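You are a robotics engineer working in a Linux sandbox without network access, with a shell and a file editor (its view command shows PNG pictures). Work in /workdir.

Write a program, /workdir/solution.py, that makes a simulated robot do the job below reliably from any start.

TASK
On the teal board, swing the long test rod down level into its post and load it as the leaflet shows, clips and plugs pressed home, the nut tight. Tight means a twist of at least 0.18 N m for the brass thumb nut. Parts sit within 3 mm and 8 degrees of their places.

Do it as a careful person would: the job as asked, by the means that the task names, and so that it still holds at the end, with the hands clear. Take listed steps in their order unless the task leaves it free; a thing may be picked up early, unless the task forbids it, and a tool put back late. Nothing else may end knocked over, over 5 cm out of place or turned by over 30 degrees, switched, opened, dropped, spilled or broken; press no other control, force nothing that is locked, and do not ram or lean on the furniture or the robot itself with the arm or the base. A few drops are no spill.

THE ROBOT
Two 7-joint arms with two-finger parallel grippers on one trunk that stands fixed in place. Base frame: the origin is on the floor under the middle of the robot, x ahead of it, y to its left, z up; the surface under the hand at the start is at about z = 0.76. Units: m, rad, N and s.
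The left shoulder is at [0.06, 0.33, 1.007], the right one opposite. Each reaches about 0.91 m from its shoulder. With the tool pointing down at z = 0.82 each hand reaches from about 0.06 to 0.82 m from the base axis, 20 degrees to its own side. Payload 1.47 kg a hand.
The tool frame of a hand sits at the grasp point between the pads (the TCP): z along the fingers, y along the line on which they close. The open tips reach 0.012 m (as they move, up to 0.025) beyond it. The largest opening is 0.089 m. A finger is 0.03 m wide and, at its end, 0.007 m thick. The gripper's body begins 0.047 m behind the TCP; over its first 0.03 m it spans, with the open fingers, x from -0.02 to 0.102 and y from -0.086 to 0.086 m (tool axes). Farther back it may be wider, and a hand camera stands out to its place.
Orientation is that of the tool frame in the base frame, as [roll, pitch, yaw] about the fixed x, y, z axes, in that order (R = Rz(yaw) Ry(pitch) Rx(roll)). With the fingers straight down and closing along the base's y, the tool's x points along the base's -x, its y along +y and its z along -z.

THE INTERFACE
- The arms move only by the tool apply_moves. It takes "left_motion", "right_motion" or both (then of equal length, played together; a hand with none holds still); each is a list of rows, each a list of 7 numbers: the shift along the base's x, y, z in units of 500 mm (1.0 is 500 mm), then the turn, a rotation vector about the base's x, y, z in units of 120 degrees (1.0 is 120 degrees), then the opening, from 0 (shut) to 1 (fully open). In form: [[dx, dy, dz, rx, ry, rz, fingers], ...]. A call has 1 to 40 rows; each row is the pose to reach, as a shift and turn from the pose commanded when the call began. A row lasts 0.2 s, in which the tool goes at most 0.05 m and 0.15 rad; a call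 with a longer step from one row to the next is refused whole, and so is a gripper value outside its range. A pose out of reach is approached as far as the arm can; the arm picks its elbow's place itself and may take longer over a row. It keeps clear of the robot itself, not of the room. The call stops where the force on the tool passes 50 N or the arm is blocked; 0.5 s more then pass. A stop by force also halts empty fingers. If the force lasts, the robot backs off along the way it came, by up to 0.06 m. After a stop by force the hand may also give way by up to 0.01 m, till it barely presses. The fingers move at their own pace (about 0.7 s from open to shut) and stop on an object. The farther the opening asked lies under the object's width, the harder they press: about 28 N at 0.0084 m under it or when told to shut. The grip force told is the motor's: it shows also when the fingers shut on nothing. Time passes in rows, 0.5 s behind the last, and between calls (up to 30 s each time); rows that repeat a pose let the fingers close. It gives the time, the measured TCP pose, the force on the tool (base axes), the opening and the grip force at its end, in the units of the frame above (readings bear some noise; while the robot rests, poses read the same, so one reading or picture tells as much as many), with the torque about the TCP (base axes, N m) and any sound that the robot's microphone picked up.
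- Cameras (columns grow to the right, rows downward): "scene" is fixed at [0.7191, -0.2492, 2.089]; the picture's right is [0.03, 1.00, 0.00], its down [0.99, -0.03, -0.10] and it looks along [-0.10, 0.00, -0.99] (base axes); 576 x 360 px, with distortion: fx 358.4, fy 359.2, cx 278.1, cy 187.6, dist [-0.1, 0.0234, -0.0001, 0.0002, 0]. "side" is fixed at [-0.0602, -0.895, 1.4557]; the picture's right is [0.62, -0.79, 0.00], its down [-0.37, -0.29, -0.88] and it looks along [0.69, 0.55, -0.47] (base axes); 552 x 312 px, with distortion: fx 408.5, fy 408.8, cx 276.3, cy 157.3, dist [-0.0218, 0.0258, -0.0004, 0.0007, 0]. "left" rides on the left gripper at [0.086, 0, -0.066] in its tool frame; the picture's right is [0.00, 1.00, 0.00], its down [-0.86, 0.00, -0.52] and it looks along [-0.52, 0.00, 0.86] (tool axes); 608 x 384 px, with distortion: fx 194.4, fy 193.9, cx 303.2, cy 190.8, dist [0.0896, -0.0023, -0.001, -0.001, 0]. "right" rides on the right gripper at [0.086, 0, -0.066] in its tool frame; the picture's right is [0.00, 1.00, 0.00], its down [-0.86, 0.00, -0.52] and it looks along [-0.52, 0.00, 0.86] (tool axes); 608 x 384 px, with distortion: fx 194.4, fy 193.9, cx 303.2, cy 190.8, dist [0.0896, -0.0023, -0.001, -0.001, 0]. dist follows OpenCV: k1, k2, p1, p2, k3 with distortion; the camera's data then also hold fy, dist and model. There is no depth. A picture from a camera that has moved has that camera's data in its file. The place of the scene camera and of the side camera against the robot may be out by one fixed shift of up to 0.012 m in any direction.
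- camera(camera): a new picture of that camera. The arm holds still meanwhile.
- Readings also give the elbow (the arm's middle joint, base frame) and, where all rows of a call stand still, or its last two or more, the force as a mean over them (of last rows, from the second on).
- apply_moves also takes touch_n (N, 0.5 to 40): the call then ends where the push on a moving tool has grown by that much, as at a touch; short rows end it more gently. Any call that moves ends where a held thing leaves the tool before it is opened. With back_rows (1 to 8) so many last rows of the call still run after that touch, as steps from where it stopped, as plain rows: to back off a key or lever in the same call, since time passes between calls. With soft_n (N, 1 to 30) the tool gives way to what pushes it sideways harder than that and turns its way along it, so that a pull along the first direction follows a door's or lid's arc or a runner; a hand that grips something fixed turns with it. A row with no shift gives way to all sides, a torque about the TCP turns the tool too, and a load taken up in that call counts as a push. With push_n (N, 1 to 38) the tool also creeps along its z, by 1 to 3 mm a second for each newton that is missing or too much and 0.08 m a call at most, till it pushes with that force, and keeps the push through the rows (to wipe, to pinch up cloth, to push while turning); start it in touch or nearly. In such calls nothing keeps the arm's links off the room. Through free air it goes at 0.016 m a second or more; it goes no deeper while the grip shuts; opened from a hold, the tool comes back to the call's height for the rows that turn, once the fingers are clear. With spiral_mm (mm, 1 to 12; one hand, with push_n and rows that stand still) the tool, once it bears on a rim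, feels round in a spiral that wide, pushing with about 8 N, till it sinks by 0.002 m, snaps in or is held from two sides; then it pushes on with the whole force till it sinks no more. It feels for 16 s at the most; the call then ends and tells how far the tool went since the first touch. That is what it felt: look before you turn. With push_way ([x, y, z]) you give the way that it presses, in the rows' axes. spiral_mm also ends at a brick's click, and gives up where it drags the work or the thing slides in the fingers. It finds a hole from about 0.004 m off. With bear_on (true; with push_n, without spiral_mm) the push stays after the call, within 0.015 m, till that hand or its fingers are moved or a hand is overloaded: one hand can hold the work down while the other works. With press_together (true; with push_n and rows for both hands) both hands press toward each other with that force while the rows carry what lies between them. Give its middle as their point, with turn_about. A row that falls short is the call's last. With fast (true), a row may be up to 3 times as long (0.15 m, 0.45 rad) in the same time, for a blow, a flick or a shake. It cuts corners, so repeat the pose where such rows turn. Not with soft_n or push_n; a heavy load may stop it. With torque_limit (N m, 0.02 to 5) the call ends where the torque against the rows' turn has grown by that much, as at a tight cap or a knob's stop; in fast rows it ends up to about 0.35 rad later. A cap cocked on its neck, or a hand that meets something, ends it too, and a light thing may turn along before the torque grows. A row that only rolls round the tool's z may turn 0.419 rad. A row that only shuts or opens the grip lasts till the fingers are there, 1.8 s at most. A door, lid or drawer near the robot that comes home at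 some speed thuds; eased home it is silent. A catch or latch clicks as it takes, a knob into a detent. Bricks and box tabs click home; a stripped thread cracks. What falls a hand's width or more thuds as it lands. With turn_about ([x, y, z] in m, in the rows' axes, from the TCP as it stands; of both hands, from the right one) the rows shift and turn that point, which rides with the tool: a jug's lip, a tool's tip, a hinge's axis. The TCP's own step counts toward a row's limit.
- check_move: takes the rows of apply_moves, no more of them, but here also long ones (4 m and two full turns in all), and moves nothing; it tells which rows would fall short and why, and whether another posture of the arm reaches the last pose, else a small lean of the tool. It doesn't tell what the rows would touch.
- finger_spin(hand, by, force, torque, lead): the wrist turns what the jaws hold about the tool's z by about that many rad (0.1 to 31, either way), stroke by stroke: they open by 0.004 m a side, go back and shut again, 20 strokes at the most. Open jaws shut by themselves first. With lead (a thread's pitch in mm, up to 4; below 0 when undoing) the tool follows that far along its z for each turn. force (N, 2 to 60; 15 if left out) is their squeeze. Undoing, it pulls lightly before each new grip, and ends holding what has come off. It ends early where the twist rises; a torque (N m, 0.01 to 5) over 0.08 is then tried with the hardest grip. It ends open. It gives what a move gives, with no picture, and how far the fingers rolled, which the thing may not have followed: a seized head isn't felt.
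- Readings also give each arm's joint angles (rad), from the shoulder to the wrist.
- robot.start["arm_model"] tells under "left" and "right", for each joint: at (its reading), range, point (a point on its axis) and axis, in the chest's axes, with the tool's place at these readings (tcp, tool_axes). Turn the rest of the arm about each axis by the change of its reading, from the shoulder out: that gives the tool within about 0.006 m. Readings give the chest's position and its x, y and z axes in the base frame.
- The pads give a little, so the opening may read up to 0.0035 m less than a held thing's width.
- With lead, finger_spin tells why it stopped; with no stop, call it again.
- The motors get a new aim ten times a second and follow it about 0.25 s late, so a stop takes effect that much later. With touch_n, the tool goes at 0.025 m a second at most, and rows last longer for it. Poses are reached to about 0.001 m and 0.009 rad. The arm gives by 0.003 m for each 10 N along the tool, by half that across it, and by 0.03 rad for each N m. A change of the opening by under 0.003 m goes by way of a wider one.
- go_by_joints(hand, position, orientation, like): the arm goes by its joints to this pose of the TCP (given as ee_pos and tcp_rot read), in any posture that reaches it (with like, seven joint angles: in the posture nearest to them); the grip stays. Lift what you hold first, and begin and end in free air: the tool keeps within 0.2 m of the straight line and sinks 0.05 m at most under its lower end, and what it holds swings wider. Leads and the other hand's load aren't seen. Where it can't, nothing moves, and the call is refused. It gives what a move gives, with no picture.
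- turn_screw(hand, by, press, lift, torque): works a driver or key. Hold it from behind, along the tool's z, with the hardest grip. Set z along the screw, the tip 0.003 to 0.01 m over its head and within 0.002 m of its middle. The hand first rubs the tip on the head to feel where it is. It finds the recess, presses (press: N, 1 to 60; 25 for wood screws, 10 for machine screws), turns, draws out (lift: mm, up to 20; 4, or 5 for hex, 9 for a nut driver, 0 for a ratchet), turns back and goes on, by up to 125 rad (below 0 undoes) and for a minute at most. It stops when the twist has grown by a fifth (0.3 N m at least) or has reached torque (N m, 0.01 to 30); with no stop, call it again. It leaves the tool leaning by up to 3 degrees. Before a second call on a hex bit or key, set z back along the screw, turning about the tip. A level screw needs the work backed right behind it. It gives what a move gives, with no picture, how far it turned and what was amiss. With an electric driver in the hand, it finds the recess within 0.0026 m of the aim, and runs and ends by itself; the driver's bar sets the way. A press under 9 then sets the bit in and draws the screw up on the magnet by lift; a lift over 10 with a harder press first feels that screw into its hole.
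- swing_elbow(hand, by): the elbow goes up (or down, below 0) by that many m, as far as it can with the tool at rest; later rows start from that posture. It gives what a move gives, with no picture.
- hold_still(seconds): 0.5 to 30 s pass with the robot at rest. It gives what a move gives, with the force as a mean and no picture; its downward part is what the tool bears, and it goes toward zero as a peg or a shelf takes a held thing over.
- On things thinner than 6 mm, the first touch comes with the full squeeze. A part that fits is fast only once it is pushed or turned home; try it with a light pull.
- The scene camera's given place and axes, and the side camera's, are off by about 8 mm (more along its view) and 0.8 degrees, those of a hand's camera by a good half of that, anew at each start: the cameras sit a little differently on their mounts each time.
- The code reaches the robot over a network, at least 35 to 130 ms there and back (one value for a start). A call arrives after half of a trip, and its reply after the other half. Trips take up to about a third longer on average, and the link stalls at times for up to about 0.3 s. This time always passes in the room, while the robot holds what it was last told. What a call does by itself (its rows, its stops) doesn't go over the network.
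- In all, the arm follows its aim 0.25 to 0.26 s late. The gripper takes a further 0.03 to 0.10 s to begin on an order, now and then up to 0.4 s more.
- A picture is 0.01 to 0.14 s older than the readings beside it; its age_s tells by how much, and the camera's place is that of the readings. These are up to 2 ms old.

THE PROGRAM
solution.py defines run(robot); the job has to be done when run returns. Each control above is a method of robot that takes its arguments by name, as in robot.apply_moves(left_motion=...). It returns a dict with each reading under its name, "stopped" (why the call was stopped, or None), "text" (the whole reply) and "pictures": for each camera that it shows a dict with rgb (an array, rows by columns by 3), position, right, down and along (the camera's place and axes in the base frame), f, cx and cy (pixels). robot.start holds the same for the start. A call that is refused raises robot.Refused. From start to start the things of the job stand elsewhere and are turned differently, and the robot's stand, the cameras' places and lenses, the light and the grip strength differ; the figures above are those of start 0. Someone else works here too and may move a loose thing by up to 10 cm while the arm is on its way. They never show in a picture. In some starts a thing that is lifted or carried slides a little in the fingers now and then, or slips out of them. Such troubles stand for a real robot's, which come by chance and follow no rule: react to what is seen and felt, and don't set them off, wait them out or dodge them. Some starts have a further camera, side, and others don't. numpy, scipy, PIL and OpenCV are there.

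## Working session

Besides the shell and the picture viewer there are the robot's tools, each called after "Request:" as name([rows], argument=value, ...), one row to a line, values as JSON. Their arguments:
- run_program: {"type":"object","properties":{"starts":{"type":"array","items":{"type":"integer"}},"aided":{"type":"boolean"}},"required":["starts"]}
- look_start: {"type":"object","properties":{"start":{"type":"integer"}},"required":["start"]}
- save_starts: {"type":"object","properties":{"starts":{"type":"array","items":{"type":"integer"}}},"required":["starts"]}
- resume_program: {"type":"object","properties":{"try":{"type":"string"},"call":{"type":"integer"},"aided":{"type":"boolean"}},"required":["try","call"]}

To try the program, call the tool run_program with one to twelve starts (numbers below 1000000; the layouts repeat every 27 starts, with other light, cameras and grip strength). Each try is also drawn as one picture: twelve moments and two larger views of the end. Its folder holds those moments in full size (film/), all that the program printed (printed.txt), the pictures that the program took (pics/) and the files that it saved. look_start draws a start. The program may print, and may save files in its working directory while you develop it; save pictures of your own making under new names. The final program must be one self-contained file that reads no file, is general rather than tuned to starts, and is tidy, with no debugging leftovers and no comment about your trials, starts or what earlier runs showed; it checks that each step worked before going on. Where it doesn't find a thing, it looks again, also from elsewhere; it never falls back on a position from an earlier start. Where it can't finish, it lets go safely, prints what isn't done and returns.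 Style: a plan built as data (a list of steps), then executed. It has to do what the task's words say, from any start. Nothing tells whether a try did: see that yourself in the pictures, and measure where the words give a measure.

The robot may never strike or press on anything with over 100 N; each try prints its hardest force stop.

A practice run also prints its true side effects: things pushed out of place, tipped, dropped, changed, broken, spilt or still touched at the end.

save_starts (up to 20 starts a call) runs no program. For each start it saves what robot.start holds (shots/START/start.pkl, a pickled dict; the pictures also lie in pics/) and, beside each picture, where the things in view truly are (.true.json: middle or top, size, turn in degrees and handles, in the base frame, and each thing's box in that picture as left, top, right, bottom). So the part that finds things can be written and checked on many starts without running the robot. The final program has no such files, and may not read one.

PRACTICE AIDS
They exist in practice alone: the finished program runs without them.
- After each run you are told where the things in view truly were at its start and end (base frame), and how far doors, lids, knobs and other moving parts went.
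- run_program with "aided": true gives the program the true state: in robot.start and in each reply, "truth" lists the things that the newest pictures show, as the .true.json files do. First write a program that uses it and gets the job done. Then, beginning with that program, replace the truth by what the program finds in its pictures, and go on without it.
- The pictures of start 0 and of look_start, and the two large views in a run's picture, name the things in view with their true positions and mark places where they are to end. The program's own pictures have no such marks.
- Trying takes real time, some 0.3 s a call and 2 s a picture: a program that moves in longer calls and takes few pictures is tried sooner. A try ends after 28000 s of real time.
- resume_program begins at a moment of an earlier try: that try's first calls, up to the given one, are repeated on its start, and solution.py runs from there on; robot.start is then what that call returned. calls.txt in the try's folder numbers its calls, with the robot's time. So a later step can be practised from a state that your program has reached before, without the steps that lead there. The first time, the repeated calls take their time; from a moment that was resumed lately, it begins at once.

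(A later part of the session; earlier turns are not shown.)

```bash
cd /workdir; ls -la . dev runs; wc -l dev/s*.py
```

```text
.:
total 92
drwxr-xr-x  8 agent agent  4096 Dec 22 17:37 .
drwxr-xr-x 22 root  root   4096 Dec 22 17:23 ..
drwxr-xr-x  2 agent agent  4096 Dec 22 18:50 dev
drwxr-xr-x  2 agent agent  4096 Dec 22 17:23 pics
drwxr-xr-x  9 agent agent  4096 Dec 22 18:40 runs
drwxr-xr-x 42 agent agent  4096 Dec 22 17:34 shots
-rw-r--r--  1 agent agent 49462 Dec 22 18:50 solution.py
drwxr-xr-x  3 agent agent  4096 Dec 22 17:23 start0
drwxr-xr-x  2 agent agent  4096 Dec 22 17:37 view

dev:
total 168
drwxr-xr-x 2 agent agent  4096 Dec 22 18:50 .
drwxr-xr-x 8 agent agent  4096 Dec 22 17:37 ..
-rw-r--r-- 1 agent agent  1753 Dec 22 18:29 cal5.py
-rw-r--r-- 1 agent agent  2368 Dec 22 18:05 d1.py
-rw-r--r-- 1 agent agent  3180 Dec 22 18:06 d2.py
-rw-r--r-- 1 agent agent   896 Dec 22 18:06 d3.py
-rw-r--r-- 1 agent agent   632 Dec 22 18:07 d4.py
-rw-r--r-- 1 agent agent  3523 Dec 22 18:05 dims.py
-rw-r--r-- 1 agent agent   645 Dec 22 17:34 ex1.py
-rw-r--r-- 1 agent agent  2453 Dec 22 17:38 ex2.py
-rw-r--r-- 1 agent agent  3000 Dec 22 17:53 ex3.py
-rw-r--r-- 1 agent agent  5131 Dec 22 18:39 ex4.py
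-rw-r--r-- 1 agent agent  2302 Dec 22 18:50 ex6.py
-rw-r--r-- 1 agent agent  1711 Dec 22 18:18 fake.py
-rw-r--r-- 1 agent agent  2355 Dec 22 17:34 lib0.py
-rw-r--r-- 1 agent agent  2693 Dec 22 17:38 lib1.py
-rw-r--r-- 1 agent agent   247 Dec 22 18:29 m1.py
-rw-r--r-- 1 agent agent   431 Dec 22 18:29 m2.py
-rw-r--r-- 1 agent agent   851 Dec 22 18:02 mont.py
-rw-r--r-- 1 agent agent  2191 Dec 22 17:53 plan3.txt
-rw-r--r-- 1 agent agent  3365 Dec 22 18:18 plan4.txt
-rw-r--r-- 1 agent agent  1463 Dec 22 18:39 plan5.txt
-rw-r--r-- 1 agent agent  3293 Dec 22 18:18 s1_geo.py
-rw-r--r-- 1 agent agent 12424 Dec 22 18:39 s2_arm.py
-rw-r--r-- 1 agent agent 11622 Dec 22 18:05 s3_vis.py
-rw-r--r-- 1 agent agent  2167 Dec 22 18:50 s4_models.py
-rw-r--r-- 1 agent agent  3196 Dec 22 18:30 s5_parts.py
-rw-r--r-- 1 agent agent  5801 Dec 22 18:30 s6_grasp.py
-rw-r--r-- 1 agent agent  8657 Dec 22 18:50 s7_eyes.py
-rw-r--r-- 1 agent agent  1002 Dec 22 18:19 t1.py
-rw-r--r-- 1 agent agent   974 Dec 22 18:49 t2.py
-rw-r--r-- 1 agent agent  1972 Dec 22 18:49 tools.py
-rw-r--r-- 1 agent agent   843 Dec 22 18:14 truths.py

runs:
total 36
drwxr-xr-x 9 agent agent 4096 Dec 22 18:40 .
drwxr-xr-x 8 agent agent 4096 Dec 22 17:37 ..
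drwxr-xr-x 4 agent agent 4096 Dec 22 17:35 003_start3
drwxr-xr-x 4 agent agent 4096 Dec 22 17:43 004_start15
drwxr-xr-x 4 agent agent 4096 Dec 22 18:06 005_start12
drwxr-xr-x 4 agent agent 4096 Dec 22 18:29 006_start12
drwxr-xr-x 4 agent agent 4096 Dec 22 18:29 006_start39
drwxr-xr-x 4 agent agent 4096 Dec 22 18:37 007_start12
drwxr-xr-x 4 agent agent 4096 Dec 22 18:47 008_start12
  112 dev/s1_geo.py
  249 dev/s2_arm.py
  219 dev/s3_vis.py
   40 dev/s4_models.py
   51 dev/s5_parts.py
  119 dev/s6_grasp.py
  169 dev/s7_eyes.py
  959 total
```

```bash
cd /workdir/dev; cat s1_geo.py s2_arm.py
```

```text
import functools
import itertools

import cv2
import numpy as np
from scipy.spatial.transform import Rotation

MM = 0.001
X, Y, Z = np.eye(3)
TABLE, BOARD_TOP = 0.760, 0.772


class Trouble(Exception):
    """A step did not work out; it may be tried again."""


# ---------------------------------------------------------------- poses and boxes

def unit(v):
    v = np.asarray(v, float)
    return v / np.linalg.norm(v, axis=-1, keepdims=True)


def rotation(vector):
    return cv2.Rodrigues(np.asarray(vector, float))[0]


def rotvec(R):
    return Rotation.from_matrix(R[:3, :3]).as_rotvec()


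def pose(p=(0, 0, 0), R=None):
    T = np.eye(4)
    T[:3, 3] = p
    if R is not None:
        T[:3, :3] = R
    return T


def turn(axis, degrees):
    return pose(R=rotation(np.asarray(axis) * np.radians(degrees)))


def inverse(T):
    return pose(-T[:3, :3].T @ T[:3, 3], T[:3, :3].T)


def apply(T, points):
    return np.asarray(points, float) @ T[:3, :3].T + T[:3, 3]


def shifted(T, by):
    return pose(by) @ T


def nudged(T, twist):
    """T moved by twist[:3] and turned about its own origin by twist[3:], in the parent's axes."""
    return pose(T[:3, 3] + twist[:3], rotation(twist[3:]) @ T[:3, :3])


def offset(A, B):
    """The twist that takes pose A to pose B."""
    return np.r_[B[:3, 3] - A[:3, 3], rotvec(B[:3, :3] @ A[:3, :3].T)]


def apart(A, B):
    """Distance (m) and angle (degrees) between two poses."""
    d = offset(A, B)
    return np.linalg.norm(d[:3]), np.degrees(np.linalg.norm(d[3:]))


def axes_from(z, y):
    z = unit(z)
    y = unit(y - z * (z @ y))
    return np.column_stack([np.cross(y, z), y, z])


def attitude(yaw, lean=0.0):
    """Tool pointing down. At yaw 0 the camera is on the robot's side; lean > 0 raises the camera."""
    return turn(Z, yaw) @ turn(Y, lean + 180)


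def box(x, y, z, frame=None):
    """A box given by its extents in mm, as a matrix that maps the unit cube onto it."""
    lo, hi = np.sort(np.array([x, y, z], float) * MM).T
    B = pose((lo + hi) / 2, np.diag((hi - lo) / 2))
    return B if frame is None else frame @ B


def beam(a, b, half):
    along = unit(b - a)
    R = axes_from(along, Y if abs(along[1]) < 0.9 else X)
    return pose((a + b) / 2, R * [half, half, np.linalg.norm(b - a) / 2])


def gaps(first, second, within=0.05):
    """Clearance between every pair of boxes (separating axes), capped at `within`."""
    first, second = np.asarray(first), np.asarray(second)
    out = np.full((len(first), len(second)), within)
    between = first[:, None, :3, 3] - second[None, :, :3, 3]
    bound = np.abs(first[:, None, :3, :3]).sum(-1) + np.abs(second[None, :, :3, :3]).sum(-1)
    i, j = np.nonzero((np.abs(between) - bound).max(-1) < within)
    if len(i):
        a, b = first[i, :3, :3].swapaxes(1, 2), second[j, :3, :3].swapaxes(1, 2)
        ua, ub = unit(a), unit(b)
        lines = np.concatenate([ua, ub, np.cross(ua[:, :, None], ub[:, None]).reshape(-1, 9, 3)], 1)
        lines /= np.maximum(np.linalg.norm(lines, axis=2, keepdims=True), 1e-6)
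        spread = np.abs(lines @ np.concatenate([a, b], 1).swapaxes(1, 2)).sum(2)
        gap = np.abs(lines @ between[i, j, :, None])[..., 0] - spread
        out[i, j] = np.minimum(np.where(spread > 1e-5, gap, -1).max(1), within)
    return out


# ---------------------------------------------------------------- the robot

FULL_OPENING = 0.089
MARGIN = 0.014
CAMERA_MOUNT = pose([0.0865, 0, -0.0658], axes_from([-0.5171, 0, 0.8559], np.array([-0.8559, 0, -0.5171])))


def tip_reach(opening):
    """How far the finger tips reach beyond the TCP; they swing forward as they close."""
    return np.sqrt(0.055 ** 2 - (opening / 2 - 0.009) ** 2) - 0.0299


def hand_boxes(opening):
    """The hand in its tool frame: two finger tips, eight more pieces of the fingers, then body, wrist and camera."""
    w, t = opening / 2 / MM, tip_reach(opening) / MM
    pieces = [(15.5, 0, 7.3, 0, 12), (15.5, 0, 13, 12, 38), (15.5, 0, 18, 38, 50), (15.5, 2, 29, 50, 68),
              (8, 15, 54 - 0.27 * w, 56, 90)]
    fingers = [box((-half, half), (s * (w + inner), s * (w + outer)), (t - far, t - near))
               for half, inner, outer, near, far in pieces for s in (1, -1)]
    return np.array(fingers + [
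        box((-22, 30), (-53, 53), (-80, -47)), box((-34, 36), (-53, 53), (-150, -80)),
        box((-38, 38), (-53, 38), (-180, -150)), box((-38, 38), (-38, 38), (-285, -180)),
        box((-56, -28), (-18, 18), (-121, -80)), box((-18, 18), (-13, 13), (-32, -1), CAMERA_MOUNT),
        beam(np.array([0.035, 0, -0.123]), np.array([0.088, 0, -0.089]), 0.006)])


class Chain:
    """Kinematics of one arm, from the model that the robot gives."""

    def __init__(self, start, side):
        model = start["arm_model"][side]
        chest = pose(start["chest position"], np.array(start["chest axes"]).T)
        self.zero = np.array(model["at"])
        self.low, self.high = np.array(model["range"]).T
        self.points = apply(chest, model["point"])
        self.axes = unit(model["axis"]) @ chest[:3, :3].T
        tool_axes = Rotation.from_matrix(np.array(model["tool_axes"]).T).as_matrix()
        self.tool = chest @ pose(model["tcp"], tool_axes)
        self.column = box((-80, 80), (-80, 80), (-400, 75), pose(self.points[0]))

    def forward(self, q):
        T, points, axes = np.eye(4), np.empty((7, 3)), np.empty((7, 3))
        for i, angle in enumerate(q - self.zero):
            points[i], axes[i] = T[:3, :3] @ self.points[i] + T[:3, 3], T[:3, :3] @ self.axes[i]
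            R = rotation(self.axes[i] * angle)
            T = T @ pose(self.points[i] - R @ self.points[i], R)
        return T @ self.tool, points, axes

    def solve(self, goal, q, upright=0.0, rounds=25, endless_roll=False):
        """Joint angles near q that reach the goal, or None; `upright` pulls the elbow to the top."""
        slack = np.r_[np.zeros(6), 9.0 * endless_roll]
        low, high = self.low - slack, self.high + slack
        for _ in range(rounds):
            T, points, axes = self.forward(q)
            miss = np.r_[goal[:3, 3] - T[:3, 3], 0.3 * cv2.Rodrigues(goal[:3, :3] @ T[:3, :3].T)[0][:, 0]]
            size = np.linalg.norm(miss)
            if size < 5e-4:
                return q
            J = np.vstack([np.cross(axes, T[:3, 3] - points).T, 0.3 * axes.T])
            pull = -upright * min(1.0, size * 20) * q * [0, 0, 1, 0, 0, 0, 0]
            for _ in range(2):
                step = pull + J.T @ np.linalg.solve(J @ J.T + 2e-4 * np.eye(6), miss - J @ pull)
                jammed = ((q <= low + 1e-6) & (step < 0)) | ((q >= high - 1e-6) & (step > 0))
                if not jammed.any():
                    break
                J = J * ~jammed
            q = np.clip(q + step / max(1.0, np.abs(step).max() / 0.5), low, high)
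        return None

    def posture(self, goal):
        """The elbow-up posture for a tool pose, or None if there is none well inside the joint ranges."""
        wrist = goal[:3, 3] - 0.247 * goal[:3, 2] - self.points[0]
        if np.linalg.norm(wrist) > 0.74:
            return None
        q = np.array([np.arctan2(wrist[1], wrist[0]) * self.axes[0, 2], -0.1, 0, 2.0, 0, 1.0, 0])
        T, _, axes = self.forward(q)
        q[6] = rotvec(goal[:3, :3] @ T[:3, :3].T) @ axes[6]
        q = self.solve(goal, q, upright=0.5, rounds=30, endless_roll=True)
        if q is None:
            return None
        q[6] = (q[6] + np.pi) % (2 * np.pi) - np.pi
        return q if self.slack(q) > 0 else None

    def slack(self, q):
        """How far (rad) a posture lies inside the range in which the arm follows rows well."""
        return min(np.minimum(q - self.low, self.high - q).min() - 0.22, q[3] - 0.6, q[5] - 0.25, 0.9 - abs(q[2]))

    def link_boxes(self, q):
        _, p, axes = self.forward(q)
        bend = p[4] + unit(axes[4] * np.sign(axes[4] @ (p[3] - p[4]))) * 0.2
        return np.array([beam(p[6], p[4], 0.05), beam(p[4] - 0.25 * (bend - p[4]), bend, 0.06),
                         beam(bend, p[3], 0.065)])


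class Arm:
    """One arm: its readings, straight moves, and planned travel among obstacles."""

    def __init__(self, robot, side, obstacles):
        self.robot, self.side, self.obstacles = robot, side, obstacles
        self.chain = Chain(robot.start, side)
        self.sign = 1 if side == "left" else -1
        self.home = pose([0.24, 0.46 * self.sign, 1.06]) @ attitude(90 * self.sign)
        self.reply = robot.start
        self.order = FULL_OPENING
        self.load = np.empty((0, 4, 4))
        self.trail = []

    def read(self, name):
        return np.array(self.reply[f"{self.side}_{name}"])

    @property
    def tool(self):
        return pose(self.read("ee_pos"), Rotation.from_euler("xyz", self.read("tcp_rot")).as_matrix())

    @property
    def opening(self):
        return float(self.read("opening"))

    def body(self):
        """Boxes round the whole arm, with room to spare, for the other arm to keep away from."""
        q = self.read("joint angles")
        joints = self.chain.forward(q)[1]
        return np.concatenate([self.tool @ hand_boxes(self.opening), self.chain.link_boxes(q), [beam(joints[0], joints[3], 0.09)]])

    def rows(self, twists, **options):
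        """Run rows given as twists from the commanded pose; returns why they stopped, if they did."""
        scale = np.repeat([0.5, np.radians(120)], 3)
        fingers = float(np.clip(self.order / FULL_OPENING, 0, 1))
        rows = [(np.asarray(twist) / scale).tolist() + [fingers] for twist in twists]
        self.reply = self.robot.apply_moves(**{f"{self.side}_motion": rows}, **options)
        return self.reply["stopped"]

    def follow(self, path, rest=0, **options):
        """Run a list of closely spaced poses that begins at the present one."""
        while len(path) > 1:
            far = [i for i, T in enumerate(path) if i > 34 or apart(path[0], T)[1] > 150]
            count = far[0] if far else len(path)
            twists = [offset(path[0], T) for T in path[1:count]]
            stopped = self.rows(twists + twists[-1:] * (rest if count == len(path) else 0), **options)
            if stopped:
                return stopped
            path = path[count - 1:]
        return None

    @staticmethod
    def line(A, B, step=0.04):
        d = offset(A, B)
        count = int(max(np.linalg.norm(d[:3]) / step, np.linalg.norm(d[3:]) / 0.13)) + 1
        return [nudged(A, d * i / count) for i in range(count + 1)]

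    def straight(self, goal, step=0.04, rest=0, **options):
        return self.follow(self.line(self.tool, goal, step), rest, **options)

    def settle(self, goal, within=0.3 * MM):
        """Take out what is left between the measured pose and the goal."""
        for _ in range(4):
            distance, angle = apart(self.tool, goal)
            if distance < within and angle < 0.3:
                break
            self.straight(goal, rest=3)

    def fingers(self, opening):
        self.order = opening
        self.rows([np.zeros(6)] * 3)

    def clearance(self, T, q=None, opening=None, boxes=None):
        """The least gap between the hand (with its load, and its arm if q is given) and the room."""
        mine = T @ np.concatenate([hand_boxes(self.opening if opening is None else opening), self.load])
        if q is not None:
            mine = np.concatenate([mine, self.chain.link_boxes(q)])
        return gaps(mine, self.obstacles(self) if boxes is None else boxes).min()

    def sweep(self, A, qa, B, qb):
        """Poses and postures from A to B along a straight line in joint space."""
        ends = [offset(self.chain.forward(q)[0], T) for q, T in ((qa, A), (qb, B))]
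        count = max(1, int(max(apart(A, B)[0] / 0.04, apart(A, B)[1] / 8)))
        while True:
            shares = np.linspace(0, 1, count + 1)
            joints = [qa + (qb - qa) * s for s in shares]
            path = [nudged(self.chain.forward(q)[0], ends[0] * (1 - s) + ends[1] * s)
                    for q, s in zip(joints, shares)]
            steps = np.array([apart(a, b) for a, b in zip(path, path[1:])]).max(0) / [0.045, 8.0]
            if steps.max() <= 1:
                return path, joints
            count = int(count * steps.max()) + 1

    def exits(self, T, q, boxes, trail=()):
        """Ways out of a pose into free air, short ones first, as (path, posture at its end)."""
        here = self.clearance(T, q, boxes=boxes)
        ways = [Z, -T[:3, 2], unit(Z - T[:3, 2] - 1.5 * X), unit(0.3 * Z - X)]
        paths = [[shifted(T, way * 0.025 * i) for i in range(1, 17)] for way in ways] + [list(trail)]
        found = [([T], q)] if here >= MARGIN else []
        for path in paths:
            at = q
            for i, step in enumerate(path, 1):
                at = self.chain.solve(step, at)
                gap = -1 if at is None else self.clearance(step, at, boxes=boxes)
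                if gap < min(0.6 * MARGIN, here - 0.5 * MM):
                    break
                if (i % 3 == 2 or i == len(path)) and gap >= MARGIN:
                    found.append(([T] + path[:i], at))
        return sorted(found, key=lambda item: len(item[0]))

    def crossing(self, ways_out, ways_in, boxes, tries):
        """The shortest free path made of a way out, a sweep of the joints, and a way in."""
        pairs = sorted(itertools.product(ways_out, ways_in), key=lambda ab: len(ab[0][0]) + len(ab[1][0]))
        for (out, qa), (back, qb) in pairs[:tries]:
            path, joints = self.sweep(out[-1], qa, back[-1], qb)
            checks = list(zip(path, joints)) + [(nudged(a, offset(a, b) / 2), None) for a, b in zip(path, path[1:])]
            shuffled = np.random.default_rng(0).permutation(len(checks))
            if all(self.clearance(*checks[i], boxes=boxes) >= MARGIN for i in shuffled):
                return out[:-1] + path + back[-2::-1]
        return None

    def route(self, goal):
        """A free path to the goal, direct or by way of a high pose on the arm's own side. None if none is found."""
        q_goal = self.chain.posture(goal)
        if q_goal is None:
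            return None
        boxes, start = self.obstacles(self), self.tool
        trail = self.line(start, self.trail[-1])[1:] + self.trail[-2::-1] if self.trail else []
        ways_out, ways_in = self.exits(start, self.read("joint angles"), boxes, trail), self.exits(goal, q_goal, boxes)
        path = self.crossing(ways_out, ways_in, boxes, 80)
        for place, yaw in itertools.product([(0.28, 0.22, 1.08), (0.36, 0.38, 1.14), (0.40, 0.1, 1.16)], (120, 200, 60, 270)):
            if path or not ways_out or not ways_in:
                break
            hub = pose(np.multiply(place, [1, self.sign, 1])) @ attitude(yaw * self.sign)
            via = [([hub], self.chain.posture(hub))]
            if via[0][1] is not None:
                first = self.crossing(ways_out, via, boxes, 25)
                last = first and self.crossing(via, ways_in, boxes, 25)
                path = last and first + last[1:]
        return path

    def travel(self, goal, rest=3):
        for _ in range(2):
            path = self.route(goal)
            if path is None:
                raise Trouble(f"no free way for the {self.side} hand")
            stopped = self.follow(path, rest)
            self.trail = path[:1 + int(np.argmin([sum(apart(T, self.tool) * np.array([1, 0.003])) for T in path]))]
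            if stopped:
                raise Trouble(f"the {self.side} hand was stopped on its way: {stopped}")
            distance, angle = apart(self.tool, goal)
            if distance < 0.008 and angle < 3:
                return
        raise Trouble(f"the {self.side} hand fell short of its goal")
```

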